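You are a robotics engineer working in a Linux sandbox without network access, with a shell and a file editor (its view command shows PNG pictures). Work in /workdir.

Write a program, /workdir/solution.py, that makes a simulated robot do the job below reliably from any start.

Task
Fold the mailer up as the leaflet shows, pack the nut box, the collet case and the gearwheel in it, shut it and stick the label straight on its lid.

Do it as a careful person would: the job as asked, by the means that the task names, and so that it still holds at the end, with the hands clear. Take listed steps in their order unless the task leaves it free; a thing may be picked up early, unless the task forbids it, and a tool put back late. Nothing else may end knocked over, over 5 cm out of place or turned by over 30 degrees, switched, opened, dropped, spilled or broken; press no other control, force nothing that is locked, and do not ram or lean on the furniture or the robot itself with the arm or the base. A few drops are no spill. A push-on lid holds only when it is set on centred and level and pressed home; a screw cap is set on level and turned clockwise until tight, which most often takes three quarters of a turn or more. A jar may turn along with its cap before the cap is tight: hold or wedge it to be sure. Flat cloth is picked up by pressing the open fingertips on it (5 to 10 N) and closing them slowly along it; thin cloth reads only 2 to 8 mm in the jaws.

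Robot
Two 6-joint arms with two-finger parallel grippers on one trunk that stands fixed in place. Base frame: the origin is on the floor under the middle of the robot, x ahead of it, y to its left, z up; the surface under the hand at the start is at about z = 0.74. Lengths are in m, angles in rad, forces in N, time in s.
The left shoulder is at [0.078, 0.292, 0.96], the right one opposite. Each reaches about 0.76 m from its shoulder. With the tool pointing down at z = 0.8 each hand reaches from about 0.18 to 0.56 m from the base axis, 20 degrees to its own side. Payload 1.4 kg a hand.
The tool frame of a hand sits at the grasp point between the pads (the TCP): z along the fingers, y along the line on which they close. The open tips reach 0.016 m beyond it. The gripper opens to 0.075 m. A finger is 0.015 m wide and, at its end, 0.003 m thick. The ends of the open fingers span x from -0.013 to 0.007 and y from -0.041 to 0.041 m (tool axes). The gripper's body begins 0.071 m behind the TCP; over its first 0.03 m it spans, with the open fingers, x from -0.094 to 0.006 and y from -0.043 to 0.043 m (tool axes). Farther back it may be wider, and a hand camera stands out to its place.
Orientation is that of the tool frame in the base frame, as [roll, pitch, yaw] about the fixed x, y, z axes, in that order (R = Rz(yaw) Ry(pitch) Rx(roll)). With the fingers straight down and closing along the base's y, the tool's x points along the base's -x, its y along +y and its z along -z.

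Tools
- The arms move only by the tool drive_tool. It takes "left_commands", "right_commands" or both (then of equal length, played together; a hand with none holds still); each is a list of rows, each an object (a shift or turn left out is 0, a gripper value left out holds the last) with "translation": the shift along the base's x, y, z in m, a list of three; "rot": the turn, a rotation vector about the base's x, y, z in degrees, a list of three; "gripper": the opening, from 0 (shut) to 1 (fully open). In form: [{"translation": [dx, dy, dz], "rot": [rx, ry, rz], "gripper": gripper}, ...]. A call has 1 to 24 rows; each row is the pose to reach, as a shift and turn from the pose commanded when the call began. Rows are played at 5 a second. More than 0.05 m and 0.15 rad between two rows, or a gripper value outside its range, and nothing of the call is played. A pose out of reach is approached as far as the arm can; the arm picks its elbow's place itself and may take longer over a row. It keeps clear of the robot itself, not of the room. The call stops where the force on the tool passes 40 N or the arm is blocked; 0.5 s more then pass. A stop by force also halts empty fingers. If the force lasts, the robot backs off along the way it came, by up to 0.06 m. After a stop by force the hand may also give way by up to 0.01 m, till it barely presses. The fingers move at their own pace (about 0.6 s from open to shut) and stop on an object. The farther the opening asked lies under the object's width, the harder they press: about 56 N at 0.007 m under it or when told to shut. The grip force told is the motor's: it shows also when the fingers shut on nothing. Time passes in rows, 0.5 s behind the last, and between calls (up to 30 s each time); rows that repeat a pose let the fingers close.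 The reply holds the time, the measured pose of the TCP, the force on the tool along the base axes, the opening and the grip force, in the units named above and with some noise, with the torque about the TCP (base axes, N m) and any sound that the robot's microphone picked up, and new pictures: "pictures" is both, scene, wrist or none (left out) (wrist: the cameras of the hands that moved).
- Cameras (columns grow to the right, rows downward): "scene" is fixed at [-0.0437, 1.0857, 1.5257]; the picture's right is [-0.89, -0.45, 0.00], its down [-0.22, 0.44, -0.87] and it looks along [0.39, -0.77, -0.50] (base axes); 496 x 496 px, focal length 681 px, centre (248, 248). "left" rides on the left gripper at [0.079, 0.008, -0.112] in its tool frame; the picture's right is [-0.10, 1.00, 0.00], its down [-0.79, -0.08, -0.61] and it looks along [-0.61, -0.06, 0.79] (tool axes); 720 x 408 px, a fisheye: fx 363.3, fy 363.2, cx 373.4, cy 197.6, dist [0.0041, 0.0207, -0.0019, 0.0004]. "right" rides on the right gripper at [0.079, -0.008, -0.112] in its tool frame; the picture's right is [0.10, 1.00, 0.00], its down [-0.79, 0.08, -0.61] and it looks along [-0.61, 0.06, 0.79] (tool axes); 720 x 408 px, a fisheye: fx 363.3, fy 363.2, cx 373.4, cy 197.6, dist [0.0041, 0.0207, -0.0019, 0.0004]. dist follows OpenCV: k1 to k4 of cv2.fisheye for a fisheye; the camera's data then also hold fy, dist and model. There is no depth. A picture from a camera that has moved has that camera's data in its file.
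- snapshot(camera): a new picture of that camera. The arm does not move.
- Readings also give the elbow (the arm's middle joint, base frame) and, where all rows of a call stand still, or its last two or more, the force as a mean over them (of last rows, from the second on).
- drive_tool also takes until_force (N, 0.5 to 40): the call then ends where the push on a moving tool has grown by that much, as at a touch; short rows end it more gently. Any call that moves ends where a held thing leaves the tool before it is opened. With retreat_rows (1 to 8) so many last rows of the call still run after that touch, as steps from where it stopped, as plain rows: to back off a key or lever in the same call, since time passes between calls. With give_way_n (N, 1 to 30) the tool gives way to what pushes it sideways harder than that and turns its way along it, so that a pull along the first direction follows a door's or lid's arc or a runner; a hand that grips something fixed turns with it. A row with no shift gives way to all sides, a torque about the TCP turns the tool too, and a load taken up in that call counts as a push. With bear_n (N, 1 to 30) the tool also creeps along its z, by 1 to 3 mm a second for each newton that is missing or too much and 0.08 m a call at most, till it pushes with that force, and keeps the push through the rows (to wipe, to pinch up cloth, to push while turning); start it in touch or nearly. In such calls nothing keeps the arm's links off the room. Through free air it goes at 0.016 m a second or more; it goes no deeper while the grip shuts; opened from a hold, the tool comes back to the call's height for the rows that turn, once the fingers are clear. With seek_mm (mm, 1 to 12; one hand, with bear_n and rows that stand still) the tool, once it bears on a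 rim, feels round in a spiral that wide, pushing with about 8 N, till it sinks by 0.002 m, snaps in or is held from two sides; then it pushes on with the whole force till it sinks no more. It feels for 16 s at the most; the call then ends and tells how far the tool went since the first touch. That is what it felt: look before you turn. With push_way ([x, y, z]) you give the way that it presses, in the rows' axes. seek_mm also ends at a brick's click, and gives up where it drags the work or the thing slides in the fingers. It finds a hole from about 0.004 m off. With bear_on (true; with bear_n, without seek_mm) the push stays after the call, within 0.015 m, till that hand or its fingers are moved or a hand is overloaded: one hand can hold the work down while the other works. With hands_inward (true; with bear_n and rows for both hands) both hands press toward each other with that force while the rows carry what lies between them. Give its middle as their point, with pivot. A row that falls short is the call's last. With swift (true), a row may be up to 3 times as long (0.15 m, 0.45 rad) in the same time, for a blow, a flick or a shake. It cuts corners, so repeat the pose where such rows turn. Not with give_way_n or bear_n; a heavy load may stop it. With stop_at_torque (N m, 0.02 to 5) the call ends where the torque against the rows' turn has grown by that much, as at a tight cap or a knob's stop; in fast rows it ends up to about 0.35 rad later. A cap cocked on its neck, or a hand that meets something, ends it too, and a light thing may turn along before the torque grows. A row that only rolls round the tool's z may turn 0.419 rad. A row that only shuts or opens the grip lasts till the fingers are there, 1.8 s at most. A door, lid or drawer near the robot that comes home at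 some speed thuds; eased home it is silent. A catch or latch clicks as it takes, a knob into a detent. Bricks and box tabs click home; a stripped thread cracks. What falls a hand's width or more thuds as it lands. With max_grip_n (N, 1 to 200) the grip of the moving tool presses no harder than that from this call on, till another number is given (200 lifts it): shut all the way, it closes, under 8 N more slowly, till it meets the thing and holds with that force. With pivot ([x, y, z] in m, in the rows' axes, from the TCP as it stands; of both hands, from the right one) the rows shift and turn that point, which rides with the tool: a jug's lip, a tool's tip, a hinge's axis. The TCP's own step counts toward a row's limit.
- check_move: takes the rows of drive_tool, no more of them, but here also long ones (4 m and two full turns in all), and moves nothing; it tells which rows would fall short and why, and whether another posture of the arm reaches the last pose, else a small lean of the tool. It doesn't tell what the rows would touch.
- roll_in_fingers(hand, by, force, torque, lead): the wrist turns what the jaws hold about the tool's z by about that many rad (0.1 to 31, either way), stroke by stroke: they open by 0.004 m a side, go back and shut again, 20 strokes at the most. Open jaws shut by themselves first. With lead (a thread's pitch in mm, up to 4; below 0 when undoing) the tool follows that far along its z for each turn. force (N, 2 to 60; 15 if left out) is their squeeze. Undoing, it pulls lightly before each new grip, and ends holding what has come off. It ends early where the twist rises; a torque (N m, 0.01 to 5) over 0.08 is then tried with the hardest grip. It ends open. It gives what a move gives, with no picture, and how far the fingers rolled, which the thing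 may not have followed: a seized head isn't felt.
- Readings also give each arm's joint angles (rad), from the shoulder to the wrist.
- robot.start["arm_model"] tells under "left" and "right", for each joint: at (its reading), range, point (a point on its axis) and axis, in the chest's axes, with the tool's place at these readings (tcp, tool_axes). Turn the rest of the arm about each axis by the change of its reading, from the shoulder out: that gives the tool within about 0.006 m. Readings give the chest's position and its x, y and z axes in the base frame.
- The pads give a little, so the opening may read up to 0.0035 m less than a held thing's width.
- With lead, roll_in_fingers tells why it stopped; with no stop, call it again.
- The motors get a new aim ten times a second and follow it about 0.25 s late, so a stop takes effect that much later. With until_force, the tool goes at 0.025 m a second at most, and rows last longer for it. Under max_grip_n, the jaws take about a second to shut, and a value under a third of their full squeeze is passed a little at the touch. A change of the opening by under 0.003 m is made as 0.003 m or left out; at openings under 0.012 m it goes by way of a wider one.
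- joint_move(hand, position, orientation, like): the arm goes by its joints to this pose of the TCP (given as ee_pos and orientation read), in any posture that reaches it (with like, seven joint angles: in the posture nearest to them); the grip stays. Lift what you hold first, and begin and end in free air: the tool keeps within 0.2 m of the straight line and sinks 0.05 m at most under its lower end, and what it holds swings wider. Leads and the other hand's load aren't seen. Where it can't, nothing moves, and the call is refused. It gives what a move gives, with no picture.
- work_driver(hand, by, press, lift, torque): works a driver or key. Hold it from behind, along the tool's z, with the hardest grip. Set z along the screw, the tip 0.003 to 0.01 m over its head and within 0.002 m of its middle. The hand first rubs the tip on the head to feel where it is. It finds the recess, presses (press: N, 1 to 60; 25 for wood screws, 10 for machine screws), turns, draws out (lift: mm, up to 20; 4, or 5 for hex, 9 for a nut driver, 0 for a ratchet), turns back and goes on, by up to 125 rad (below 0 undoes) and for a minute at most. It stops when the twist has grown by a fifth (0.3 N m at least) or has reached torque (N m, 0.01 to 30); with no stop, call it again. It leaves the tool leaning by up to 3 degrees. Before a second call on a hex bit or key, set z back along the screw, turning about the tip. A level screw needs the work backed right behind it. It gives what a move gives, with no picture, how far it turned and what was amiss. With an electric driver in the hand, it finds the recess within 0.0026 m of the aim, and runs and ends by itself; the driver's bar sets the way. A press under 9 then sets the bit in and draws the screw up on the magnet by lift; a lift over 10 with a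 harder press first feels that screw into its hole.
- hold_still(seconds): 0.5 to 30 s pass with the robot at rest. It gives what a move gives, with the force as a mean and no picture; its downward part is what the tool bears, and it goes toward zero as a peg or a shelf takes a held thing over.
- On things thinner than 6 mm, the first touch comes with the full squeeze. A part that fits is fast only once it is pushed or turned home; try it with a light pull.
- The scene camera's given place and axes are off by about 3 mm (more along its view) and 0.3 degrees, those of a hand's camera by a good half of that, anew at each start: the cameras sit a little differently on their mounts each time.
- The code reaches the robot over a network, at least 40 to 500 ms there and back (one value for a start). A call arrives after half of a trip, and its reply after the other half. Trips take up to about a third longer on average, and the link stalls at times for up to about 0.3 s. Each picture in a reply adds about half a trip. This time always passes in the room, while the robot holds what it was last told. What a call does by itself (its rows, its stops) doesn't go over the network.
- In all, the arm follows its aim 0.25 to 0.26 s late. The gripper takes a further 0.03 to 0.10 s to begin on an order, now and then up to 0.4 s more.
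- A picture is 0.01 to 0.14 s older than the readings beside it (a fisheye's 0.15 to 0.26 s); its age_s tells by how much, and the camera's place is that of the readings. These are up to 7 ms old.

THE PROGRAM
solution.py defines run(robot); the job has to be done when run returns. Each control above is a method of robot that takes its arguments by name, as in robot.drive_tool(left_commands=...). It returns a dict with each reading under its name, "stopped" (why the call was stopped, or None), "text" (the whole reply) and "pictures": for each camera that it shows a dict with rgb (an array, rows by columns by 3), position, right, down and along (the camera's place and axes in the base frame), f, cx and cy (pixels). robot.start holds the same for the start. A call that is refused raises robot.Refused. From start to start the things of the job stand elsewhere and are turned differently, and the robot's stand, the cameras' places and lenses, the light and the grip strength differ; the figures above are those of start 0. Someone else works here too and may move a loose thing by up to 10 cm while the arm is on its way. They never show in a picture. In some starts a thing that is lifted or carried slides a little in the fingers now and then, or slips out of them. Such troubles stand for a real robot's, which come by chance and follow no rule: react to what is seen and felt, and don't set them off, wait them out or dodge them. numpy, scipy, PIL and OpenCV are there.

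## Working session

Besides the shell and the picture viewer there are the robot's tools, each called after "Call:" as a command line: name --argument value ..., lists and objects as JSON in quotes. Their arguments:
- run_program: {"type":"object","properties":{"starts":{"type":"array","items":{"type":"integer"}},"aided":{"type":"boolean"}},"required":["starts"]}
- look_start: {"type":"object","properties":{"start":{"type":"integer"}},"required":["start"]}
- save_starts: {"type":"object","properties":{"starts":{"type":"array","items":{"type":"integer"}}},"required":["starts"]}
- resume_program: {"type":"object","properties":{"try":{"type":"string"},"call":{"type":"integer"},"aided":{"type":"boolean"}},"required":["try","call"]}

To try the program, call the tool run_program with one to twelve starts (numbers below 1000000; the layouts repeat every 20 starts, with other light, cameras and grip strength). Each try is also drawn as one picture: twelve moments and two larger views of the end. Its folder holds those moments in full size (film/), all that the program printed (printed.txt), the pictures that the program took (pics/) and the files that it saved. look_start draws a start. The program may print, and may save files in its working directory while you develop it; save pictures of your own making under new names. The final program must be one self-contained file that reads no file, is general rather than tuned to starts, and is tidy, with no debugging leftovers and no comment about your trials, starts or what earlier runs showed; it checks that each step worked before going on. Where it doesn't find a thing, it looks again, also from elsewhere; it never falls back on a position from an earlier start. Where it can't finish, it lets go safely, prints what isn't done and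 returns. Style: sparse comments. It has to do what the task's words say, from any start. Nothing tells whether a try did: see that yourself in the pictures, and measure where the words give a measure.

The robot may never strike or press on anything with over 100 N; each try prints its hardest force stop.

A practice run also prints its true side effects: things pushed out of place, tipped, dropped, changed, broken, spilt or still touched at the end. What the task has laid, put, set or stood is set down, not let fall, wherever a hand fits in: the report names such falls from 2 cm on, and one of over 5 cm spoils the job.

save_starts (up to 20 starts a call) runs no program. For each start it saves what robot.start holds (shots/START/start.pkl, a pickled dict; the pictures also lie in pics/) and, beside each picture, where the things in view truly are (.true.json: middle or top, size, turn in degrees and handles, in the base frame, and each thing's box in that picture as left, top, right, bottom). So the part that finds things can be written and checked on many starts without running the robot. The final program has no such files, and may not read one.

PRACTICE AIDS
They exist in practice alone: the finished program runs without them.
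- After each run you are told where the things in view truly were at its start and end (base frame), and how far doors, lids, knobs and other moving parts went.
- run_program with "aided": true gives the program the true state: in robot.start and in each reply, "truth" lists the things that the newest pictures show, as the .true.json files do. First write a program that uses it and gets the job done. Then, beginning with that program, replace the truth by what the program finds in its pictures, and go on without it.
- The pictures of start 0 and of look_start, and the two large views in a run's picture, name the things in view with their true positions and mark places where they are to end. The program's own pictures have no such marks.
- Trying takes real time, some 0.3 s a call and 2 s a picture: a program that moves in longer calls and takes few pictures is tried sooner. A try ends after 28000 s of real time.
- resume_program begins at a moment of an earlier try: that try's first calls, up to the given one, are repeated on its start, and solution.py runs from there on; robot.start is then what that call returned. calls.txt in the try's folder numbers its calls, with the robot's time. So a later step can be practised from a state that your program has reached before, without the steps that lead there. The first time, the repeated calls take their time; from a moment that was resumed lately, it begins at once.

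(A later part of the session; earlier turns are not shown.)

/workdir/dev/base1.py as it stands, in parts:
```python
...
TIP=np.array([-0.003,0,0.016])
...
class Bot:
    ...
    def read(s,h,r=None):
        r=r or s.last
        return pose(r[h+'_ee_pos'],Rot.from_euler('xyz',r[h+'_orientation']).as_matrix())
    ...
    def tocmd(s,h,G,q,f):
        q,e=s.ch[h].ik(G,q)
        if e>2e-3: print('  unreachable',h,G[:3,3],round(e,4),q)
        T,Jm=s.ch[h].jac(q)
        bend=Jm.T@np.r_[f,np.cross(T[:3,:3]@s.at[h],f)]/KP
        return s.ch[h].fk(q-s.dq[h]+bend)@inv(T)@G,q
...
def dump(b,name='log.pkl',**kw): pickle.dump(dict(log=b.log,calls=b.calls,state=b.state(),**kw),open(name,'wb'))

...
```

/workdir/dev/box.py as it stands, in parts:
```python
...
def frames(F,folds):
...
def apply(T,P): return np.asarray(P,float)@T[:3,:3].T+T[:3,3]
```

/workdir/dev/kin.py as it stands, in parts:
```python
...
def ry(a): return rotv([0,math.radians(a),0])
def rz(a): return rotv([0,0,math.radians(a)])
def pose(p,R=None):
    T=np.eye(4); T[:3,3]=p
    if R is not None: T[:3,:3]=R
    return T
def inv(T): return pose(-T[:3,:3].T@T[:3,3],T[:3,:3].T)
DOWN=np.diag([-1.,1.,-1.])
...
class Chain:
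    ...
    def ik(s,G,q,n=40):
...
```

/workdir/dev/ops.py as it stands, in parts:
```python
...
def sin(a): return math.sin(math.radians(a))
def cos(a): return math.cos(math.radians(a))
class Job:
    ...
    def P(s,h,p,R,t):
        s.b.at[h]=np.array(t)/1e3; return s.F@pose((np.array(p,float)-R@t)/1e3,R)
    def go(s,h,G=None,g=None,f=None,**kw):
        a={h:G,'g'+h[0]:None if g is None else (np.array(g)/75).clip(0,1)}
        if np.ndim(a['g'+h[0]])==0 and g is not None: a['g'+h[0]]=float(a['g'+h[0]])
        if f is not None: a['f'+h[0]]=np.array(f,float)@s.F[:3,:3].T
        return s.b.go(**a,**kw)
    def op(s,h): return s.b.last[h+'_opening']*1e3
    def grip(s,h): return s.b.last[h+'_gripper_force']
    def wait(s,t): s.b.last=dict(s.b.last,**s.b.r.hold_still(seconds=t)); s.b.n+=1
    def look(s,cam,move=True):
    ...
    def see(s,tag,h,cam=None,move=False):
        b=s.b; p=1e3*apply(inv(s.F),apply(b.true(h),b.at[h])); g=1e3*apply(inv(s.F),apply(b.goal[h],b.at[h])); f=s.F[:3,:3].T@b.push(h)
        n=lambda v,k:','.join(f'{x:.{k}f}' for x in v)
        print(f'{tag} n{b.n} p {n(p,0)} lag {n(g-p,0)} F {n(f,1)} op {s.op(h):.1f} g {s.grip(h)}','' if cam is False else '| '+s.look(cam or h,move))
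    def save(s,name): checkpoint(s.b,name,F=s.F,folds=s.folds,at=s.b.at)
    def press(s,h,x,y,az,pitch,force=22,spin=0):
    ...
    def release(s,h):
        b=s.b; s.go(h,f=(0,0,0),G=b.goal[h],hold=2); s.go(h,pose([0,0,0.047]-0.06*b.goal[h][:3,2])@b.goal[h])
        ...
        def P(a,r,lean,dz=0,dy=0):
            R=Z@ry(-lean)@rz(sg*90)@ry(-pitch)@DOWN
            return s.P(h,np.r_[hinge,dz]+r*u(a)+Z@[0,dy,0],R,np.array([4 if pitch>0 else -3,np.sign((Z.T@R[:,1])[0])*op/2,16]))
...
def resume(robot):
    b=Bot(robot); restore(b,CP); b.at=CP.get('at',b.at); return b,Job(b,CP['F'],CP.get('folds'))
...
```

```bash
cd /workdir/dev; cat > ops2.py <<'E'
class Edge:
    """Poses that put a point of the outer pad on the free edge of a panel."""
    def __init__(s,j,h,hinge,az,length,pitch,op=40):
        s.j=j; s.h=h; s.hinge=np.array(hinge,float); s.Z=rz(az); s.length=length; s.pitch=pitch; s.op=op
        s.sg=-1 if az%360 in(90,180) else 1
    def u(s,a): return s.Z@[cos(a),0,sin(a)]
    def at(s,a,lean,depth=0,out=0,up=0,op=None):
        R=s.Z@ry(lean)@rz(s.sg*90)@ry(-s.pitch)@DOWN; op=s.op if op is None else op
        t=np.array([(4 if s.pitch>0 else -3)-depth/3,np.sign((s.Z.T@R[:,1])[0])*op/2,16-depth])
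        return s.j.P(s.h,np.r_[s.hinge,up]+s.length*s.u(a)+out*s.u(0),R,t)
    def force(s,a,push,lift=0):
        f=-push*s.u(a)+lift*s.u(a+90)
        if s.j.held is None: return f
        d=s.Z.T@(np.r_[s.j.held-s.hinge,0]-s.length*s.u(a)); return f+s.Z[:,1]*(s.Z[:,0]@f)*d[1]/d[0]
    def pry(s,top=45,lean=12,push=7):
        j,h=s.j,s.h; down=np.array([0,0,-6])
        j.go(h,s.at(0,lean,0,8,50),s.op,f=(0,0,0),hold=2,max_grip_n=40); j.go(h,s.at(0,lean,0,8,5),hold=1)
        j.go(h,s.at(0,lean,0,7),f=down,hold=2)
        j.go(h,[s.at(0,lean,0,3),s.at(0,lean)],f=s.force(0,push)+down,hold=3,step=0.005); j.see('contact',h,False)
        A=[0,1,3,6]+list(range(10,top+1,5))
        j.go(h,[s.at(a,lean) for a in A],f=[s.force(a,push,1+a/40) for a in A],hold=1); ok=j.grip(h)>0.6; j.see('top',h)
        if ok: j.wait(2)
        j.go(h,s.at(top,lean),f=(0,0,0),hold=1)
        j.go(h,[s.at(a,lean,0,2+3*k) for k,a in enumerate(np.linspace(top,top*0.5,5))],hold=1); j.see('rest',h,move=True)
        return ok
    def seat(s,a0,top,lean=12,push=3):
        j,h=s.j,s.h; s.depth=d=float(np.clip(s.length*sin(a0)-3,2,22))
        j.go(h,[s.at(a0,lean,d,14,d+5),s.at(a0,lean,d,14,1)],s.op,f=(0,0,0),hold=1,max_grip_n=40)
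        j.go(h,s.at(a0,lean,d,0,1),f=s.force(0,push+2*cos(a0)),hold=2)
        A=np.linspace(a0,top,int((top-a0)/5)+2)[1:]
        j.go(h,[s.at(a,lean,d,0,1) for a in A],f=[s.force(a/2,push*cos(a)+2.5,1) for a in A],hold=1); j.see('seat',h)
    def grab(s,a0,lean=12,force=25):
        j,h=s.j,s.h; a=90-lean; s.seat(a0,a,lean)
        O=np.linspace(s.op,6,6)
        j.go(h,[s.at(a,lean,s.depth,0,1,o) for o in O],O,f=(0,0,0),hold=1)
        j.go(h,g=0,hold=5,max_grip_n=force); j.see('grab',h)
        return j.op(h)>1.2
Job.held=None
def hinge_turn(j,h,key,a0,A):
    G=j.b.goal[h]; T=lambda a:frames(j.F,dict(j.folds,**{key:a}))[key]; L=inv(T(a0))@G
    return [T(a)@L for a in A]
E
cat > e10.py <<'E'
def run(robot):
    b,j=resume(robot); h='right'
    j.go('left',j.A(0,200,130,0,0),30)
    j.press('right',-20,-25,90,35)
    e=Edge(j,'left',(-20,151.7),90,66.4,10); e.pry(); e.grab(max(j.folds.get('innerL',0),8))
    j.go('left',hinge_turn(j,'left','innerL',78,[90,100])); j.wait(3); j.see('up','left')
    j.go('left',g=60,hold=2); j.go('left',j.A(-10,160,110,0,5))
    j.release('right'); j.go(h,j.A(100,-160,130,0,15),30)
    j.save('a')
    j.press('left',150,10,-70,32)
    e=Edge(j,h,(178,-72.5),-90,55.5,15); e.pry(); e.grab(max(j.folds.get('wingR',0),8))
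    j.go(h,hinge_turn(j,h,'wingR',78,[90]),hold=1); j.see('up',h)
    j.release('left'); j.held=None
    j.go('left',j.A(20,170,120,0,5),40)
    e=Edge(j,'left',(0,151.7),90,66.4,5); e.grab(50,force=40)
    j.go('left',hinge_turn(j,'left','innerL',78,[90]),f=(0,0,-5),hold=1); j.see('up','left')
    j.save('b'); dump(b)
E
sed -i 's/ops.py cp.py/ops.py ops2.py cp.py/' mk; ./mk ../runs/036_start9/cp_a.pkl e10.py
```

```text
(no output)
```

Call:
resume_program --try "036_start9" --call 44 --aided true

```text
start 9: the program ran to its end; ended at 177 s after 62 calls; force stops 0; side effects: spares box right dust is still touched; picture: runs/044_start9/film.png
truly, at the start (base frame, m): mailer middle [0.38, -0.086, 0.741], turned -84.0 degrees; nut box middle [0.446, 0.284, 0.748], turned 22.0 degrees; mailer inside top [0.384, -0.085, 0.743], turned -84.0 degrees; collet case middle [0.367, 0.377, 0.748], turned -94.0 degrees; gearwheel middle [0.304, 0.219, 0.748], turned -131.0 degrees; label middle [0.56, -0.28, 0.806], turned -90.0 degrees; mailer left inner wall middle [0.36, 0.1, 0.741], turned to -0.0 degrees (shut 90.0, open 0.0); mailer front wall middle [0.296, -0.095, 0.741], turned to 0.0 degrees (shut 90.0, open 0.0); mailer left wall top middle [0.364, 0.065, 0.741], turned to -0.0 degrees (shut 90.0, open 0.0); mailer left front ear middle [0.287, 0.007, 0.741], turned to -0.0 degrees (shut 90.0, open 0.0); mailer left outer wall middle [0.367, 0.03, 0.741], turned to -0.0 degrees (shut 90.0, open 0.0); mailer right front ear middle [0.308, -0.197, 0.741], turned to -0.0 degrees (shut 90.0, open 0.0); mailer left back ear middle [0.451, 0.025, 0.741], turned to 0.0 degrees (shut 90.0, open 0.0); mailer right outer wall middle [0.392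, -0.201, 0.741], turned to -0.0 degrees (shut 90.0, open 0.0); mailer back wall middle [0.463, -0.077, 0.741], turned to -0.0 degrees (shut 90.0, open 0.0); leaflet middle [0.634, 0.293, 0.873], turned -91.0 degrees
truly, at the end (base frame, m): mailer middle [0.351, -0.042, 0.742], turned -92.0 degrees; nut box middle [0.446, 0.284, 0.748], turned 22.0 degrees; mailer inside top [0.355, -0.042, 0.743], turned -92.0 degrees; collet case middle [0.367, 0.377, 0.748], turned -94.0 degrees; gearwheel middle [0.304, 0.219, 0.748], turned -131.0 degrees; label middle [0.56, -0.28, 0.806], turned -90.0 degrees; mailer right lid wing middle [0.514, -0.119, 0.766], turned to 89.8 degrees (shut 90.0, open 0.0); mailer left wall top middle [0.356, 0.11, 0.742], turned to 0.0 degrees (shut 90.0, open 0.0); mailer left inner wall middle [0.357, 0.145, 0.742], turned to -0.0 degrees (shut 90.0, open 0.0); mailer left outer wall middle [0.354, 0.074, 0.742], turned to 0.3 degrees (shut 90.0, open 0.0); mailer lid middle [0.517, -0.047, 0.742], turned to 0.2 degrees (shut 90.0, open 0.0); mailer left front ear middle [0.272, 0.064, 0.742], turned to 0.2 degrees (shut 90.0, open 0.0); mailer right back ear middle [0.43, -0.147, 0.742], turned to 0.0 degrees (shut 90.0, open 0.0); mailer left back ear middle [0.437, 0.058, 0.742], turned to 0.2 degrees (shut 90.0, open 0.0); mailer tuck flap middle [0.596, -0.05, 0.742], turned to 0.0 degrees (shut 90.0, open 0.0); mailer back wall middle [0.435, -0.044, 0.742], turned to -0.0 degrees (shut 90.0, open 0.0)
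truly, parts that move: mailer left inner wall turns from 90 (shut) to 0 (open) degrees: -0 at the start, -0 to -0 on the way, -0 at the end; mailer front wall turns from 90 (shut) to 0 (open) degrees: 0 at the start, 0 to 0.3 on the way, 0.3 at the end; mailer left wall top turns from 90 (shut) to 0 (open) degrees: -0 at the start, -0 to -0 on the way, 0 at the end; mailer left front ear turns from 90 (shut) to 0 (open) degrees: -0 at the start, -0 to 0.2 on the way, 0.2 at the end; mailer left outer wall turns from 90 (shut) to 0 (open) degrees: -0 at the start, -0 to 0.3 on the way, 0.3 at the end; mailer right front ear turns from 90 (shut) to 0 (open) degrees: -0 at the start, -0 to -0 on the way, 0 at the end; mailer left back ear turns from 90 (shut) to 0 (open) degrees: 0 at the start, 0 to 0.2 on the way, 0.2 at the end; mailer right outer wall turns from 90 (shut) to 0 (open) degrees: -0 at the start, -0 to -0 on the way, 0 at the end
hold [-0.5, -0.1, 20.6] n48 p -27,-32,3 lag 7,7,6 F -0.4,1.0,-20.8 op 0.0 g 2.3 
contact n52 p -19,217,1 lag -1,1,-1 F 0.1,-6.6,-6.6 op 40.6 g 3.1 
top n53 p -19,170,48 lag -1,29,-1 F -0.2,0.5,1.4 op 39.9 g 0.0 | M [0.35, -0.042, 0.741] -2 0 
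rest n56 p -19,227,26 lag -1,0,-1 F -0.1,-0.1,-0.7 op 39.9 g 0.1 | M [0.35, -0.042, 0.741] -2 0 
seat n60 p -17,152,68 lag -3,14,-2 F -0.0,-0.0,-0.3 op 39.9 g 0.1 | M [0.35, -0.042, 0.741] -2 0 
grab n63 p -20,165,66 lag 0,1,0 F 0.1,0.3,0.4 op 0.0 g 8.4 | M [0.35, -0.042, 0.741] -2 0 
up n66 p -20,141,66 lag 0,-1,-1 F 0.0,0.2,-0.5 op 0.0 g 8.2 | M [0.35, -0.042, 0.741] -2 0 
CHECKPOINT a 72
hold [-0.5, 0.5, 22.8] n75 p 144,17,3 lag 6,-7,4 F 0.8,-0.5,-22.6 op 0.0 g 0.1 
contact n79 p 172,-125,-3 lag 6,-3,3 F -1.0,6.6,-5.5 op 40.5 g 2.1 
top n80 p 173,-114,32 lag 5,2,7 F -1.7,6.2,-1.4 op 40.6 g 3.0 | M [0.35, -0.042, 0.742] -2 0 wingR 38
rest n84 p 178,-138,23 lag -0,-0,-2 F 0.3,0.2,-0.6 op 39.9 g 0.1 | M [0.35, -0.042, 0.742] -2 0 wingR 17
seat n88 p 172,-80,50 lag 6,-4,5 F -0.7,1.9,0.5 op 40.1 g 0.9 | M [0.35, -0.042, 0.742] -2 0 wingR 83
grab n91 p 173,-87,50 lag 5,3,6 F 0.2,0.2,1.3 op 2.4 g 25.5 | M [0.35, -0.042, 0.742] -2 0 wingR 79
up n93 p 172,-76,51 lag 6,4,5 F 0.3,0.2,1.2 op 2.4 g 26.0 | M [0.35, -0.042, 0.742] -2 0 wingR 90
seat n100 p 2,153,67 lag -2,13,-1 F -0.0,0.2,-0.1 op 39.9 g 0.1 | M [0.35, -0.042, 0.742] -2 0 wingR 90
grab n103 p 0,165,64 lag -0,1,2 F -0.1,0.5,1.2 op 0.0 g 8.9 | M [0.351, -0.042, 0.742] -2 0 wingR 90
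up n105 p -4,155,58 lag 4,-3,8 F -0.0,-0.1,-0.5 op 0.0 g 9.5 | M [0.351, -0.042, 0.742] -2 0 wingR 90
CHECKPOINT b 106
```

```bash
cd /workdir/dev; cat > e11.py <<'E'
def run(robot):
    b,j=resume(robot); h='left'
    j.go('left',j.A(0,200,130,0,0),30)
    j.press('right',-20,-25,90,35)
    s=Edge(j,'left',(-20,151.7),90,66.4,10); lean=12; push=7; down=np.array([0,0,-6])
    j.go(h,s.at(0,lean,0,8,50),s.op,f=(0,0,0),hold=2,max_grip_n=40); j.go(h,s.at(0,lean,0,8,5),hold=1); j.see('above',h)
    j.go(h,s.at(0,lean,0,7),f=down,hold=2); j.see('down',h)
    j.go(h,[s.at(0,lean,0,3),s.at(0,lean)],f=s.force(0,push)+down,hold=3,step=0.005); j.see('contact',h)
    j.go(h,s.at(0,lean),f=s.force(0,push)+down/3,hold=3); j.see('light',h)
    for a in(1,3,6,10):
        j.go(h,s.at(a,lean),f=s.force(a,push,1),hold=2); j.see(f'{a}',h)
    dump(b)
E
./mk ../runs/036_start9/cp_a.pkl e11.py
```

```text
(no output)
```

Call:
resume_program --try "036_start9" --call 44 --aided true

```text
start 9: the program ran to its end; ended at 104 s after 21 calls; force stops 0; side effects: spares box is still touched; picture: runs/045_start9/film.png
truly, at the start (base frame, m): mailer middle [0.38, -0.086, 0.741], turned -84.0 degrees; nut box middle [0.446, 0.284, 0.748], turned 22.0 degrees; mailer inside top [0.384, -0.085, 0.743], turned -84.0 degrees; collet case middle [0.367, 0.377, 0.748], turned -94.0 degrees; gearwheel middle [0.304, 0.219, 0.748], turned -131.0 degrees; label middle [0.56, -0.28, 0.806], turned -90.0 degrees; mailer left inner wall middle [0.36, 0.1, 0.741], turned to -0.0 degrees (shut 90.0, open 0.0); mailer front wall middle [0.296, -0.095, 0.741], turned to 0.0 degrees (shut 90.0, open 0.0); mailer left wall top middle [0.364, 0.065, 0.741], turned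 to -0.0 degrees (shut 90.0, open 0.0); mailer left front ear middle [0.287, 0.007, 0.741], turned to -0.0 degrees (shut 90.0, open 0.0); mailer left outer wall middle [0.367, 0.03, 0.741], turned to -0.0 degrees (shut 90.0, open 0.0); mailer right front ear middle [0.308, -0.197, 0.741], turned to -0.0 degrees (shut 90.0, open 0.0); mailer left back ear middle [0.451, 0.025, 0.741], turned to 0.0 degrees (shut 90.0, open 0.0); mailer right outer wall middle [0.392, -0.201, 0.741], turned to -0.0 degrees (shut 90.0, open 0.0); mailer back wall middle [0.463, -0.077, 0.741], turned to -0.0 degrees (shut 90.0, open 0.0); leaflet middle [0.634, 0.293, 0.873], turned -91.0 degrees
truly, at the end (base frame, m): mailer middle [0.35, -0.042, 0.741], turned -92.0 degrees; nut box middle [0.446, 0.284, 0.748], turned 22.0 degrees; mailer inside top [0.354, -0.042, 0.743], turned -92.0 degrees; collet case middle [0.367, 0.377, 0.748], turned -94.0 degrees; gearwheel middle [0.304, 0.219, 0.748], turned -131.0 degrees; label middle [0.56, -0.28, 0.806], turned -90.0 degrees; mailer left inner wall middle [0.357, 0.145, 0.742], turned to -0.0 degrees (shut 90.0, open 0.0); mailer left wall top middle [0.356, 0.11, 0.742], turned to 0.0 degrees (shut 90.0, open 0.0); mailer left outer wall middle [0.354, 0.074, 0.742], turned to 0.0 degrees (shut 90.0, open 0.0); mailer front wall middle [0.266, -0.038, 0.742], turned to 0.3 degrees (shut 90.0, open 0.0); mailer right outer wall middle [0.345, -0.158, 0.742], turned to 0.0 degrees (shut 90.0, open 0.0); mailer right front ear middle [0.263, -0.141, 0.742], turned to 0.0 degrees (shut 90.0, open 0.0); mailer left front ear middle [0.271, 0.064, 0.742], turned to 0.1 degrees (shut 90.0, open 0.0); mailer right wall top middle [0.344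, -0.193, 0.742], turned to -0.1 degrees (shut 90.0, open 0.0); mailer back wall middle [0.434, -0.045, 0.741], turned to -0.0 degrees (shut 90.0, open 0.0); mailer left back ear middle [0.436, 0.058, 0.742], turned to 0.1 degrees (shut 90.0, open 0.0)
truly, parts that move: mailer left inner wall turns from 90 (shut) to 0 (open) degrees: -0 at the start, -0 to -0 on the way, -0 at the end; mailer front wall turns from 90 (shut) to 0 (open) degrees: 0 at the start, 0 to 0.3 on the way, 0.3 at the end; mailer left wall top turns from 90 (shut) to 0 (open) degrees: -0 at the start, -0 to -0 on the way, 0 at the end; mailer left front ear turns from 90 (shut) to 0 (open) degrees: -0 at the start, -0 to 0.1 on the way, 0.1 at the end; mailer left outer wall turns from 90 (shut) to 0 (open) degrees: -0 at the start, -0 to 0.1 on the way, 0 at the end; mailer right front ear turns from 90 (shut) to 0 (open) degrees: -0 at the start, -0 to -0 on the way, 0 at the end; mailer left back ear turns from 90 (shut) to 0 (open) degrees: 0 at the start, 0 to 0.1 on the way, 0.1 at the end; mailer right outer wall turns from 90 (shut) to 0 (open) degrees: -0 at the start, -0 to -0 on the way, 0 at the end
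hold [-0.5, -0.1, 20.4] n48 p -27,-34,2 lag 7,9,6 F -0.4,1.2,-21.1 op 0.0 g 2.3 
above n50 p -20,225,7 lag -0,1,-2 F 0.1,-0.2,-1.4 op 39.9 g 0.1 | M [0.35, -0.042, 0.741] -2 0 
down n52 p -21,226,0 lag 1,-1,-0 F 0.3,-0.1,-6.6 op 39.9 g 0.0 | M [0.35, -0.042, 0.741] -2 0 
contact n54 p -21,217,1 lag 1,1,-1 F 0.4,-6.8,-7.1 op 40.6 g 3.0 | M [0.35, -0.042, 0.741] -2 0 
light n56 p -18,217,1 lag -2,1,-1 F 0.1,-6.8,-2.9 op 40.6 g 2.9 | M [0.35, -0.042, 0.741] -2 0 
1 n58 p -18,217,2 lag -2,1,-0 F -0.2,-6.9,0.7 op 40.6 g 3.4 | M [0.35, -0.042, 0.741] -2 0 
3 n60 p -18,188,9 lag -2,30,-5 F 0.0,-0.5,2.3 op 39.9 g 0.0 | M [0.35, -0.042, 0.741] -2 0 
6 n62 p -12,184,15 lag -8,34,-8 F -0.2,-0.0,1.1 op 39.9 g 0.1 | M [0.35, -0.042, 0.741] -2 0 
10 n64 p -13,184,19 lag -7,33,-8 F -0.3,-0.0,0.7 op 39.9 g 0.0 | M [0.35, -0.042, 0.741] -2 0
```

```bash
cd /workdir/runs/045_start9/pics; ls; python3 - <<'E'
import cv2,glob,numpy as np
fs=sorted(glob.glob('*left.png'))[-8:-2]
print(fs)
ims=[cv2.resize(cv2.imread(f)[150:350,260:520],None,fx=2,fy=2,interpolation=cv2.INTER_CUBIC) for f in fs]
cv2.imwrite('/workdir/v/a.png',np.vstack([np.hstack(ims[:3]),np.hstack(ims[3:])]))
E
```

```text
060_right.json
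060_right.png
069_left.json
069_left.png
071_left.json
071_left.png
073_left.json
073_left.png
075_left.json
075_left.png
078_left.json
078_left.png
080_left.json
080_left.png
082_left.json
082_left.png
084_left.json
084_left.png
['069_left.png', '071_left.png', '073_left.png', '075_left.png', '078_left.png', '080_left.png']
```

View /workdir/v/a.png

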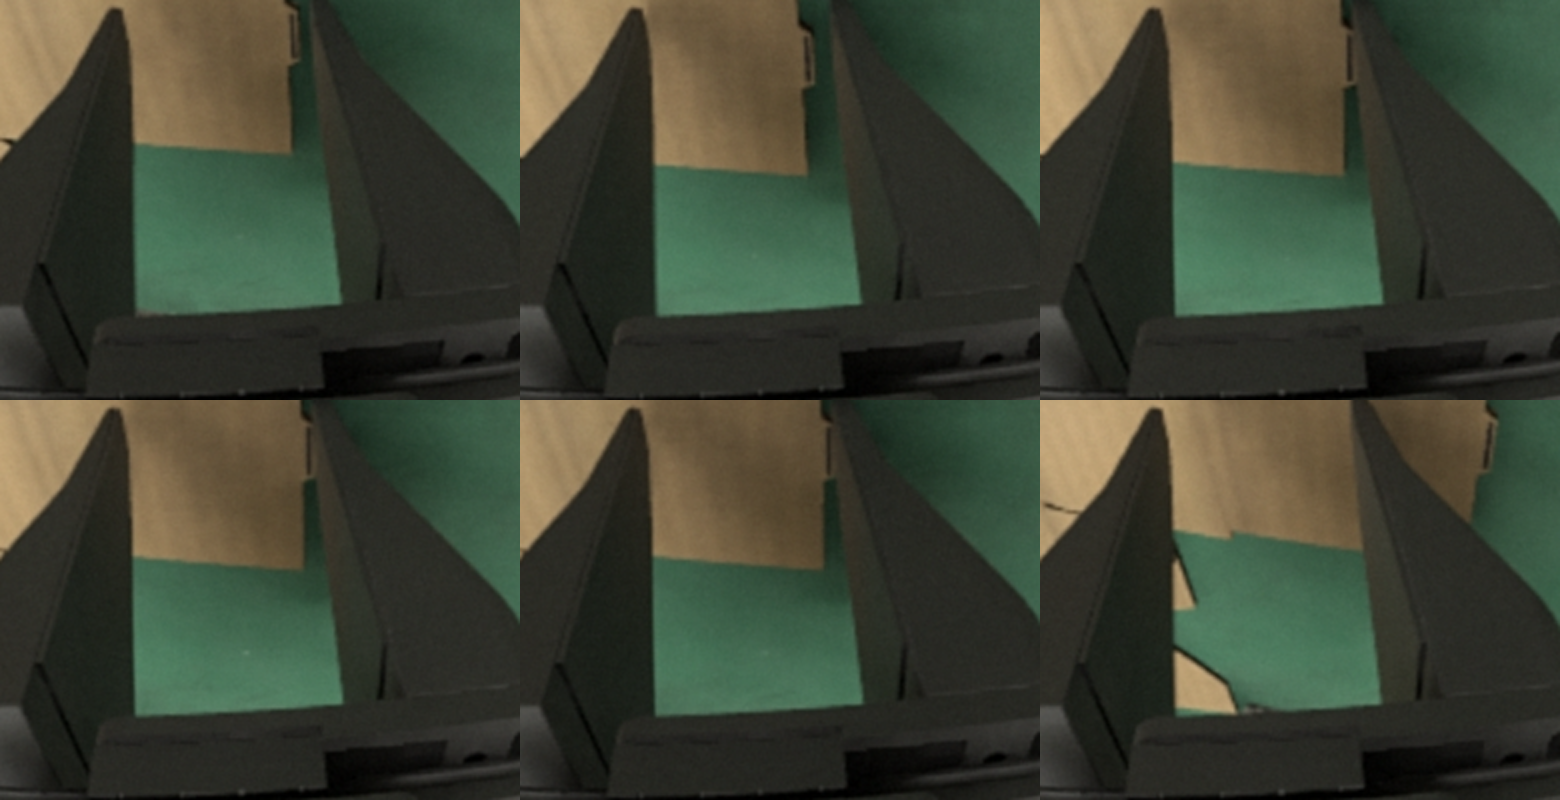

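```bash
cd /workdir/dev; sed -i "s/j.press('right',-20,-25,90,35)/j.press('right',-26,-25,90,35)/; s/Edge(j,'left',(-20,151.7)/Edge(j,'left',(-33,151.7)/" e10.py; ./mk ../runs/036_start9/cp_a.pkl e10.py
```

```text
(no output)
```

Call:
resume_program --try "036_start9" --call 44 --aided true

```text
start 9: the program ran to its end; ended at 176 s after 62 calls; force stops 0; side effects: spares box right dust is still touched; picture: runs/046_start9/film.png
truly, at the start (base frame, m): mailer middle [0.38, -0.086, 0.741], turned -84.0 degrees; nut box middle [0.446, 0.284, 0.748], turned 22.0 degrees; mailer inside top [0.384, -0.085, 0.743], turned -84.0 degrees; collet case middle [0.367, 0.377, 0.748], turned -94.0 degrees; gearwheel middle [0.304, 0.219, 0.748], turned -131.0 degrees; label middle [0.56, -0.28, 0.806], turned -90.0 degrees; mailer left inner wall middle [0.36, 0.1, 0.741], turned to -0.0 degrees (shut 90.0, open 0.0); mailer front wall middle [0.296, -0.095, 0.741], turned to 0.0 degrees (shut 90.0, open 0.0); mailer left wall top middle [0.364, 0.065, 0.741], turned to -0.0 degrees (shut 90.0, open 0.0); mailer left front ear middle [0.287, 0.007, 0.741], turned to -0.0 degrees (shut 90.0, open 0.0); mailer left outer wall middle [0.367, 0.03, 0.741], turned to -0.0 degrees (shut 90.0, open 0.0); mailer right front ear middle [0.308, -0.197, 0.741], turned to -0.0 degrees (shut 90.0, open 0.0); mailer left back ear middle [0.451, 0.025, 0.741], turned to 0.0 degrees (shut 90.0, open 0.0); mailer right outer wall middle [0.392, -0.201, 0.741], turned to -0.0 degrees (shut 90.0, open 0.0); mailer back wall middle [0.463, -0.077, 0.741], turned to -0.0 degrees (shut 90.0, open 0.0); leaflet middle [0.634, 0.293, 0.873], turned -91.0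 degrees
truly, at the end (base frame, m): mailer middle [0.352, -0.049, 0.742], turned -92.0 degrees; nut box middle [0.446, 0.284, 0.748], turned 22.0 degrees; mailer inside top [0.356, -0.049, 0.743], turned -92.0 degrees; collet case middle [0.367, 0.377, 0.748], turned -94.0 degrees; gearwheel middle [0.304, 0.219, 0.748], turned -131.0 degrees; label middle [0.56, -0.28, 0.806], turned -90.0 degrees; mailer left inner wall middle [0.357, 0.131, 0.762], turned to 35.9 degrees (shut 90.0, open 0.0); mailer right lid wing middle [0.516, -0.126, 0.766], turned to 90.7 degrees (shut 90.0, open 0.0); mailer left wall top middle [0.356, 0.103, 0.742], turned to 2.9 degrees (shut 90.0, open 0.0); mailer left outer wall middle [0.355, 0.067, 0.742], turned to 0.2 degrees (shut 90.0, open 0.0); mailer lid middle [0.518, -0.054, 0.742], turned to 0.4 degrees (shut 90.0, open 0.0); mailer left front ear middle [0.272, 0.056, 0.742], turned to 0.2 degrees (shut 90.0, open 0.0); mailer left back ear middle [0.437, 0.051, 0.742], turned to 0.2 degrees (shut 90.0, open 0.0); mailer right back ear middle [0.431, -0.154, 0.742], turned to 0.0 degrees (shut 90.0, open 0.0); mailer tuck flap middle [0.597, -0.056, 0.743], turned to 0.0 degrees (shut 90.0, open 0.0); mailer back wall middle [0.436, -0.052, 0.742], turned to -0.0 degrees (shut 90.0, open 0.0)
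truly, parts that move: mailer left inner wall turns from 90 (shut) to 0 (open) degrees: -0 at the start, -0 to 74.6 on the way, 35.9 at the end; mailer front wall turns from 90 (shut) to 0 (open) degrees: 0 at the start, 0 to 0.3 on the way, 0.3 at the end; mailer left wall top turns from 90 (shut) to 0 (open) degrees: -0 at the start, -0 to 16.7 on the way, 2.9 at the end; mailer left front ear turns from 90 (shut) to 0 (open) degrees: -0 at the start, -0 to 0.2 on the way, 0.2 at the end; mailer left outer wall turns from 90 (shut) to 0 (open) degrees: -0 at the start, -0 to 9.5 on the way, 0.2 at the end; mailer right front ear turns from 90 (shut) to 0 (open) degrees: -0 at the start, -0 to -0 on the way, 0 at the end; mailer left back ear turns from 90 (shut) to 0 (open) degrees: 0 at the start, 0 to 0.2 on the way, 0.2 at the end; mailer right outer wall turns from 90 (shut) to 0 (open) degrees: -0 at the start, -0 to -0 on the way, 0 at the end
hold [-0.2, 0.2, 20.6] n48 p -34,-34,2 lag 8,9,6 F -0.4,1.4,-21.3 op 0.0 g 2.3 
contact n52 p -34,215,1 lag 1,3,-1 F 0.5,-6.4,-6.7 op 40.6 g 2.5 
top n53 p -33,199,45 lag 0,-0,2 F 0.1,-6.1,-2.0 op 40.5 g 3.1 | M [0.35, -0.042, 0.741] -2 0 innerL 28 topL 15
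rest n57 p -32,226,27 lag -1,1,-1 F 0.1,-0.2,-1.2 op 39.9 g 0.0 | M [0.35, -0.042, 0.741] -2 0 innerL 11 topL 2
seat n61 p -30,161,68 lag -3,5,-2 F -0.1,-2.3,-1.4 op 40.1 g 0.6 | M [0.35, -0.042, 0.741] -2 0 innerL 57 outerL 10 topL 17
grab n64 p -32,167,65 lag -1,-2,1 F -0.4,-0.4,0.7 op 2.6 g 25.3 | M [0.35, -0.042, 0.741] -2 0 innerL 55 outerL 9 topL 14
up n67 p -31,148,68 lag -2,-3,-2 F -0.3,-0.4,-0.9 op 2.6 g 26.1 | M [0.35, -0.042, 0.741] -2 0 innerL 75 outerL 9 topL 16
CHECKPOINT a 73
hold [-1.5, 0.7, 21.9] n76 p 144,16,4 lag 6,-6,4 F 0.7,-0.5,-22.5 op 0.0 g 5.9 
contact n80 p 172,-125,-2 lag 6,-3,2 F -1.1,6.5,-5.4 op 40.5 g 2.5 
top n81 p 158,-77,33 lag 20,-34,6 F -0.1,0.9,-0.5 op 39.9 g 0.1 | M [0.35, -0.042, 0.742] -2 0 wingR 10
rest n84 p 178,-137,22 lag -0,-1,-1 F 0.1,0.0,-0.4 op 39.9 g 0.1 | M [0.35, -0.042, 0.742] -2 0 wingR 10
seat n88 p 173,-78,52 lag 5,-6,4 F -0.6,1.7,0.0 op 40.1 g 0.3 | M [0.35, -0.042, 0.742] -2 0 topL 5 wingR 86
grab n91 p 174,-88,51 lag 4,3,5 F 0.2,0.4,0.9 op 2.2 g 25.4 | M [0.35, -0.042, 0.742] -2 0 topL 5 wingR 79
up n93 p 173,-77,52 lag 5,4,4 F 0.1,0.2,1.0 op 2.2 g 25.5 | M [0.35, -0.042, 0.742] -2 0 topL 5 wingR 90
seat n100 p -5,178,69 lag 5,-13,-3 F 0.8,-6.1,-5.0 op 40.5 g 2.8 | M [0.352, -0.067, 0.742] 0 0 innerL 43 wingR 94
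grab n103 p -2,169,66 lag 2,-4,-0 F 0.1,-1.2,-0.9 op 0.0 g 11.3 | M [0.352, -0.05, 0.742] -2 0 innerL 36 topL 3 wingR 91
up n105 p -3,156,59 lag 3,-4,8 F -0.1,0.0,-0.6 op 0.0 g 12.2 | M [0.352, -0.049, 0.742] -2 0 innerL 36 topL 3 wingR 91
CHECKPOINT b 106
```

```bash
cd /workdir/dev; cat >> ops2.py <<'E'
class Grip:
    """A pinch on the faces of a panel: fingertips at xy, pointing along az (both on the flat blank)."""
    def __init__(s,j,h,key,xy,az,flip=1):
        s.j=j; s.h=h; s.key=key; d=np.array([cos(az),sin(az),0]); y=np.array([0,0,flip*1.]); R=np.c_[np.cross(y,d),y,d]
        s.L=pose(np.r_[xy,1.5]/1e3-R@TIP,R)
    def at(s,back=0,**folds): return frames(s.j.F,dict(s.j.folds,**folds))[s.key]@s.L@pose([0,0,-back/1e3])
    def take(s,op=40,force=30,back=45):
        j,h=s.j,s.h; j.b.at[h]=TIP
        j.go(h,s.at(back),op,f=(0,0,0),hold=1,max_grip_n=force); j.go(h,s.at(),hold=2); j.go(h,g=0,hold=5); j.see('take',h)
        return j.op(h)>1.2
    def fold(s,key,A,**kw): return s.j.go(s.h,[s.at(**{key:a}) for a in A],**kw)
def drop(j,h,op=40,back=60):
    j.go(h,j.b.goal[h],f=(0,0,0)); j.go(h,g=op,hold=3); j.go(h,j.b.goal[h]@pose([0,0,-back/1e3]))
E
cat > e10.py <<'E'
def run(robot):
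    b,j=resume(robot); h='right'
    j.go('left',g=40,hold=2); j.go('left',j.A(0,200,120,0,5),40); j.look('left'); print(j.folds)
    g=Grip(j,'left','innerL',(-10,185),-90+8,1); print(g.at()[:3,:3]); g.take(force=40)
    g.fold('innerL',[50,70,90],f=(0,0,-4),hold=1); j.folds['innerL']=90; j.see('up','left')
    j.go(h,g=20,hold=2); j.go(h,j.A(172,-73,18,0,14),hold=1); j.go(h,g=0,hold=5,max_grip_n=6); j.see('wing',h)
    j.save('b')
    def W(a):
        p=apply(frames(np.eye(4),{'back':a})['back'],[0.172,-0.073,0.026])*1e3
        return j.P(h,p,ry(-(14+30*min(a,80)/80))@DOWN,np.array([-3,0,8.]))
    T=lambda a:np.array([-sin(a),0,cos(a)])
    for A in([2,5,8,12,16,20,25,30],np.arange(35,61,5.),np.arange(65,91,5.)):
        j.go(h,[W(a) for a in A],f=[(1.0+a/120)*T(a) for a in A],hold=1); j.see(f' {A[-1]:.0f}',h)
    j.wait(8); j.see('held',h,'scene')
    j.go(h,[W(a) for a in(80,70,60,55)],f=[(0,0,0)],hold=1)
    j.go(h,g=50,hold=2); j.go(h,pose(-0.06*b.goal[h][:3,2])@b.goal[h],hold=1); j.see('rest',h,move=True)
    j.save('c'); dump(b)
E
./mk ../runs/046_start9/cp_b.pkl e10.py
```

```text
(no output)
```

Call:
resume_program --try "046_start9" --call 106 --aided true

```text
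start 9: the program ran to its end; ended at 217 s after 26 calls; force stops 0; side effects: none; picture: runs/047_start9/film.png
truly, at the start (base frame, m): mailer middle [0.38, -0.086, 0.741], turned -84.0 degrees; nut box middle [0.446, 0.284, 0.748], turned 22.0 degrees; mailer inside top [0.384, -0.085, 0.743], turned -84.0 degrees; collet case middle [0.367, 0.377, 0.748], turned -94.0 degrees; gearwheel middle [0.304, 0.219, 0.748], turned -131.0 degrees; label middle [0.56, -0.28, 0.806], turned -90.0 degrees; mailer left inner wall middle [0.36, 0.1, 0.741], turned to -0.0 degrees (shut 90.0, open 0.0); mailer front wall middle [0.296, -0.095, 0.741], turned to 0.0 degrees (shut 90.0, open 0.0); mailer left wall top middle [0.364, 0.065, 0.741], turned to -0.0 degrees (shut 90.0, open 0.0); mailer left front ear middle [0.287, 0.007, 0.741], turned to -0.0 degrees (shut 90.0, open 0.0); mailer left outer wall middle [0.367, 0.03, 0.741], turned to -0.0 degrees (shut 90.0, open 0.0); mailer right front ear middle [0.308, -0.197, 0.741], turned to -0.0 degrees (shut 90.0, open 0.0); mailer left back ear middle [0.451, 0.025, 0.741], turned to 0.0 degrees (shut 90.0, open 0.0); mailer right outer wall middle [0.392, -0.201, 0.741], turned to -0.0 degrees (shut 90.0, open 0.0); mailer back wall middle [0.463, -0.077, 0.741], turned to -0.0 degrees (shut 90.0, open 0.0); leaflet middle [0.634, 0.293, 0.873], turned -91.0 degrees
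truly, at the end (base frame, m): mailer middle [0.31, -0.042, 0.742], turned -95.0 degrees; nut box middle [0.446, 0.284, 0.748], turned 22.0 degrees; mailer inside top [0.314, -0.042, 0.743], turned -95.0 degrees; collet case middle [0.367, 0.377, 0.748], turned -94.0 degrees; gearwheel middle [0.304, 0.219, 0.748], turned -131.0 degrees; label middle [0.56, -0.28, 0.806], turned -90.0 degrees; mailer left inner wall middle [0.326, 0.14, 0.757], turned to 29.2 degrees (shut 90.0, open 0.0); mailer left wall top middle [0.323, 0.109, 0.742], turned to -0.7 degrees (shut 90.0, open 0.0); mailer left outer wall middle [0.32, 0.074, 0.742], turned to 0.2 degrees (shut 90.0, open 0.0); mailer left back ear middle [0.401, 0.053, 0.742], turned to 0.5 degrees (shut 90.0, open 0.0); mailer left front ear middle [0.236, 0.068, 0.742], turned to 1.3 degrees (shut 90.0, open 0.0); mailer right lid wing middle [0.467, -0.142, 0.761], turned to 55.7 degrees (shut 90.0, open 0.0); mailer right back ear middle [0.383, -0.151, 0.742], turned to 0.6 degrees (shut 90.0, open 0.0); mailer left lid wing middle [0.484, 0.039, 0.742], turned to 0.6 degrees (shut 90.0, open 0.0); mailer back wall middle [0.393, -0.049, 0.742], turned to -0.6 degrees (shut 90.0, open 0.0); mailer lid middle [0.475, -0.057, 0.742], turned to 0.4 degrees (shut 90.0, open 0.0)
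truly, parts that move: mailer left inner wall turns from 90 (shut) to 0 (open) degrees: -0 at the start, -0 to 74.6 on the way, 29.2 at the end; mailer front wall turns from 90 (shut) to 0 (open) degrees: 0 at the start, 0 to 0.3 on the way, 0.3 at the end; mailer left wall top turns from 90 (shut) to 0 (open) degrees: -0 at the start, -5.1 to 16.7 on the way, -0.7 at the end; mailer left front ear turns from 90 (shut) to 0 (open) degrees: -0 at the start, -0 to 1.6 on the way, 1.3 at the end; mailer left outer wall turns from 90 (shut) to 0 (open) degrees: -0 at the start, -8 to 9.5 on the way, 0.2 at the end; mailer right front ear turns from 90 (shut) to 0 (open) degrees: -0 at the start, -0 to -0 on the way, 0 at the end; mailer left back ear turns from 90 (shut) to 0 (open) degrees: 0 at the start, 0 to 0.5 on the way, 0.5 at the end; mailer right outer wall turns from 90 (shut) to 0 (open) degrees: -0 at the start, -0 to -0 on the way, 0 at the end
595]
  unreachable left [0.3494 0.1422 0.7711] 0.1472 [ 0.1662  0.5047  2.6945 -0.4238  0.7307 -2.0595]
  unreachable left [0.3494 0.1422 0.7711] 0.1472 [ 0.1662  0.5047  2.6945 -0.4238  0.7307 -2.0595]
  unreachable left [0.3494 0.1422 0.7711] 0.1472 [ 0.1662  0.5047  2.6945 -0.4238  0.7307 -2.0595]
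  unreachable left [0.3494 0.1422 0.7711] 0.1472 [ 0.1662  0.5047  2.6945 -0.4238  0.7307 -2.0595]
take n113 p -8,183,29 lag -2,-5,-8 F 16.7,-30.9,-42.6 op 6.3 g 38.7 | M [0.367, -0.077, 0.768] 0 20 back 12 innerL 23 lid 11 outerL -8 topL -5 wingR 96
  unreachable left [0.3494 0.1424 0.7586] 0.1482 [ 0.1489  0.6038  2.687  -0.5163  0.6905 -2.0595]
  unreachable left [0.3493 0.1385 0.7623] 0.1414 [ 0.2182  0.5086  2.6863 -0.4273  0.8229 -2.0595]
  unreachable left [0.3492 0.1346 0.7659] 0.1343 [ 0.2915  0.4267  2.6701 -0.3255  0.9554 -2.0595]
  unreachable left [0.349  0.1307 0.7696] 0.127 [ 0.3667  0.3629  2.6387 -0.2154  1.0862 -2.0595]
  unreachable left [0.3488 0.1258 0.7717] 0.1185 [ 0.4455  0.3287  2.5925 -0.1096  1.2148 -2.0595]
  unreachable left [0.3487 0.1209 0.7738] 0.1098 [ 0.522   0.3156  2.5333  0.001   1.338  -2.0595]
  unreachable left [0.3485 0.116  0.7759] 0.1008 [ 0.5946  0.3227  2.4623  0.1155  1.4543 -2.0595]
  unreachable left [0.3485 0.116  0.7759] 0.1008 [ 0.5946  0.3227  2.4623  0.1155  1.4543 -2.0595]
  TEXT 115 ['stopped in row 5 (left hand): the held thing left the tool; the commanded pose is now the measured one']
  STOP stopped in row 5 (left hand): the held thing left the tool; the commanded pose is now the measured one
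up n115 p -15,173,17 lag 0,0,0 F 0.0,0.0,0.0 op 0.0 g 37.0 | M [0.356, -0.047, 0.742] -1 0 innerL 29 wingR 91
wing n119 p 167,-76,26 lag -1,-0,-1 F -0.4,0.1,0.0 op 2.7 g 7.9 | M [0.356, -0.05, 0.742] -1 0 innerL 28 wingR 90
CHECKPOINT b 120
 30 n121 p 148,-78,83 lag -4,5,0 F -1.7,0.7,1.8 op 2.7 g 8.5 | M [0.345, -0.051, 0.764] -5 8 back 3 innerL 26 lid 4 wingR 84
 60 n123 p 94,-81,116 lag -3,8,2 F -3.4,1.1,2.6 op 3.6 g 6.8 | M [0.311, -0.043, 0.774] -11 13 back 6 feL 2 innerL 21 lid 8 topL -2 wingR 80
 90 n125 p 31,-81,122 lag -4,8,0 F -4.3,1.0,1.9 op 5.6 g 5.9 | M [0.27, -0.026, 0.772] -19 13 back 11 innerL 19 lid 12 outerL 3 topL -3 wingR 76
held n127 p 31,-81,122 lag -4,8,0 F -4.4,1.0,1.8 op 5.6 g 5.8 | M [0.27, -0.026, 0.772] -19 13 back 11 innerL 19 lid 12 outerL 3 topL -3 wingR 76
rest n131 p 67,-78,159 lag -1,5,4 F -1.6,0.3,2.1 op 49.6 g 0.0 | M [0.31, -0.042, 0.742] -5 0 innerL 29 wingR 56
CHECKPOINT c 132
```

```bash
cd /workdir/dev; python3 - <<'E'
s=open('ops2.py').read()
s=s.replace("""key,xy,az,flip=1):
        s.j=j; s.h=h; s.key=key; d=np.array([cos(az),sin(az),0]); y=np.array([0,0,flip*1.]); R=np.c_[np.cross(y,d),y,d]
        s.L=pose(np.r_[xy,1.5]/1e3-R@TIP,R)
""","""key,xy,az,flip=None):
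        s.j=j; s.h=h; s.key=key; d=np.array([cos(az),sin(az),0]); best=[]
        for f in([flip] if flip else(1,-1)):
            y=np.array([0,0,f*1.]); R=np.c_[np.cross(y,d),y,d]; s.L=pose(np.r_[xy,1.5]/1e3-R@TIP,R)
            q,e=j.b.ch[h].ik(s.at(),j.b.q(h)); best.append((e*100+abs(q[5])*0.1,f,s.L))
        s.L=min(best)[2]
""")
open('ops2.py','w').write(s)
s=open('base1.py').read()
s=s.replace("if e>2e-3: print('  unreachable',h,G[:3,3],round(e,4),q)","if e>8e-3: raise RuntimeError(f'unreachable {h} {G[:3,3]} {e:.3f} {q}')\n        if e>2e-3: print('  marginal',h,G[:3,3],round(e,4))")
open('base1.py','w').write(s)
E
sed -i 's/-90+8,1); print(g.at()\[:3,:3\])/-90+8)/' e10.py; ./mk ../runs/046_start9/cp_b.pkl e10.py
```

```text
(no output)
```

Call:
resume_program --try "046_start9" --call 106 --aided true

```text
start 9: the program ran to its end; ended at 214 s after 25 calls; force stops 0; side effects: spares box left inner is still touched; picture: runs/048_start9/film.png
truly, at the start (base frame, m): mailer middle [0.38, -0.086, 0.741], turned -84.0 degrees; nut box middle [0.446, 0.284, 0.748], turned 22.0 degrees; mailer inside top [0.384, -0.085, 0.743], turned -84.0 degrees; collet case middle [0.367, 0.377, 0.748], turned -94.0 degrees; gearwheel middle [0.304, 0.219, 0.748], turned -131.0 degrees; label middle [0.56, -0.28, 0.806], turned -90.0 degrees; mailer left inner wall middle [0.36, 0.1, 0.741], turned to -0.0 degrees (shut 90.0, open 0.0); mailer front wall middle [0.296, -0.095, 0.741], turned to 0.0 degrees (shut 90.0, open 0.0); mailer left wall top middle [0.364, 0.065, 0.741], turned to -0.0 degrees (shut 90.0, open 0.0); mailer left front ear middle [0.287, 0.007, 0.741], turned to -0.0 degrees (shut 90.0, open 0.0); mailer left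 outer wall middle [0.367, 0.03, 0.741], turned to -0.0 degrees (shut 90.0, open 0.0); mailer right front ear middle [0.308, -0.197, 0.741], turned to -0.0 degrees (shut 90.0, open 0.0); mailer left back ear middle [0.451, 0.025, 0.741], turned to 0.0 degrees (shut 90.0, open 0.0); mailer right outer wall middle [0.392, -0.201, 0.741], turned to -0.0 degrees (shut 90.0, open 0.0); mailer back wall middle [0.463, -0.077, 0.741], turned to -0.0 degrees (shut 90.0, open 0.0); leaflet middle [0.634, 0.293, 0.873], turned -91.0 degrees
truly, at the end (base frame, m): mailer middle [0.339, -0.054, 0.742], turned -94.0 degrees; nut box middle [0.446, 0.284, 0.748], turned 22.0 degrees; mailer inside top [0.343, -0.054, 0.743], turned -94.0 degrees; collet case middle [0.367, 0.377, 0.748], turned -94.0 degrees; gearwheel middle [0.304, 0.219, 0.748], turned -131.0 degrees; label middle [0.56, -0.28, 0.806], turned -90.0 degrees; mailer left inner wall middle [0.349, 0.099, 0.774], turned to 89.1 degrees (shut 90.0, open 0.0); mailer left wall top middle [0.349, 0.098, 0.742], turned to 4.4 degrees (shut 90.0, open 0.0); mailer left outer wall middle [0.346, 0.062, 0.741], turned to -0.1 degrees (shut 90.0, open 0.0); mailer left front ear middle [0.263, 0.054, 0.742], turned to 1.4 degrees (shut 90.0, open 0.0); mailer left back ear middle [0.423, 0.043, 0.758], turned to 0.6 degrees (shut 90.0, open 0.0); mailer right lid wing middle [0.472, -0.149, 0.818], turned to 54.3 degrees (shut 90.0, open 0.0); mailer lid middle [0.488, -0.064, 0.801], turned to 0.6 degrees (shut 90.0, open 0.0); mailer right back ear middle [0.41, -0.162, 0.758], turned to 0.0 degrees (shut 90.0, open 0.0); mailer back wall middle [0.418, -0.059, 0.758], turned to 31.1 degrees (shut 90.0, open 0.0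); mailer tuck flap middle [0.555, -0.068, 0.843], turned to 0.0 degrees (shut 90.0, open 0.0)
truly, parts that move: mailer left inner wall turns from 90 (shut) to 0 (open) degrees: -0 at the start, -0 to 94.1 on the way, 89.1 at the end; mailer front wall turns from 90 (shut) to 0 (open) degrees: 0 at the start, 0 to 0 on the way, 0 at the end; mailer left wall top turns from 90 (shut) to 0 (open) degrees: -0 at the start, -0 to 11.5 on the way, 4.4 at the end; mailer left front ear turns from 90 (shut) to 0 (open) degrees: -0 at the start, -0 to 2.1 on the way, 1.4 at the end; mailer left outer wall turns from 90 (shut) to 0 (open) degrees: -0 at the start, -0.1 to 4.7 on the way, -0.1 at the end; mailer right front ear turns from 90 (shut) to 0 (open) degrees: -0 at the start, -0 to -0 on the way, -0 at the end; mailer left back ear turns from 90 (shut) to 0 (open) degrees: 0 at the start, 0 to 0.8 on the way, 0.6 at the end; mailer right outer wall turns from 90 (shut) to 0 (open) degrees: -0 at the start, -0 to -0 on the way, -0 at the end
{'innerR': 46.5, 'topR': -0.1, 'front': 0.3, 'outerL': 0.2, 'front earL': 0.2, 'outerR': 0.0, 'front earR': 0.0, 'topL': 2.9, 'back': -0.0, 'back earL': 0.2, 'innerL': 35.9, 'back earR': 0.0, 'wingR': 90.5, 'lid': 0.4, 'wingL': 0.1, 'flap': 0.0}
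take n112 p -10,179,23 lag -0,-0,-2 F 0.1,-1.1,-0.9 op 2.0 g 49.4 | M [0.352, -0.048, 0.742] -2 0 innerL 35 topL 4 wingR 91
up n114 p -9,154,36 lag -1,-1,-3 F 0.3,0.1,-5.9 op 2.0 g 50.1 | M [0.352, -0.048, 0.742] -2 0 innerL 84 topL 9 wingR 91
wing n118 p 166,-76,27 lag 0,-0,-2 F 0.2,-0.0,-0.6 op 2.7 g 8.2 | M [0.352, -0.048, 0.742] -2 0 innerL 84 topL 9 wingR 90
CHECKPOINT b 119
 30 n120 p 151,-73,86 lag -7,-0,-3 F -1.6,-0.0,1.2 op 2.7 g 7.6 | M [0.344, -0.048, 0.764] -4 11 back 7 feL 2 innerL 88 lid 6 outerL 5 topL 12 wingR 78
 60 n122 p 107,-72,128 lag -17,-1,-10 F -4.5,0.2,1.3 op 2.9 g 8.9 | M [0.325, -0.043, 0.776] -10 15 back 21 innerL 94 lid 9 outerL 4 topL 11 wingR 73
 90 n124 p 34,-77,125 lag -7,4,-3 F -4.4,0.8,0.9 op 2.9 g 8.4 | M [0.328, -0.05, 0.745] -8 2 back 63 innerL 91 lid 6 outerL 2 topL 3 wingR 85
held n126 p 33,-77,125 lag -6,4,-3 F -4.2,0.7,0.8 op 2.7 g 7.8 | M [0.33, -0.051, 0.744] -7 2 back 65 innerL 90 lid 6 outerL 2 topL 4 wingR 86
rest n130 p 69,-72,164 lag -3,-1,-1 F -0.5,-0.2,0.4 op 49.6 g 0.1 | M [0.339, -0.054, 0.742] -4 0 back 31 innerL 89 topL 4 wingR 54
CHECKPOINT c 131
```

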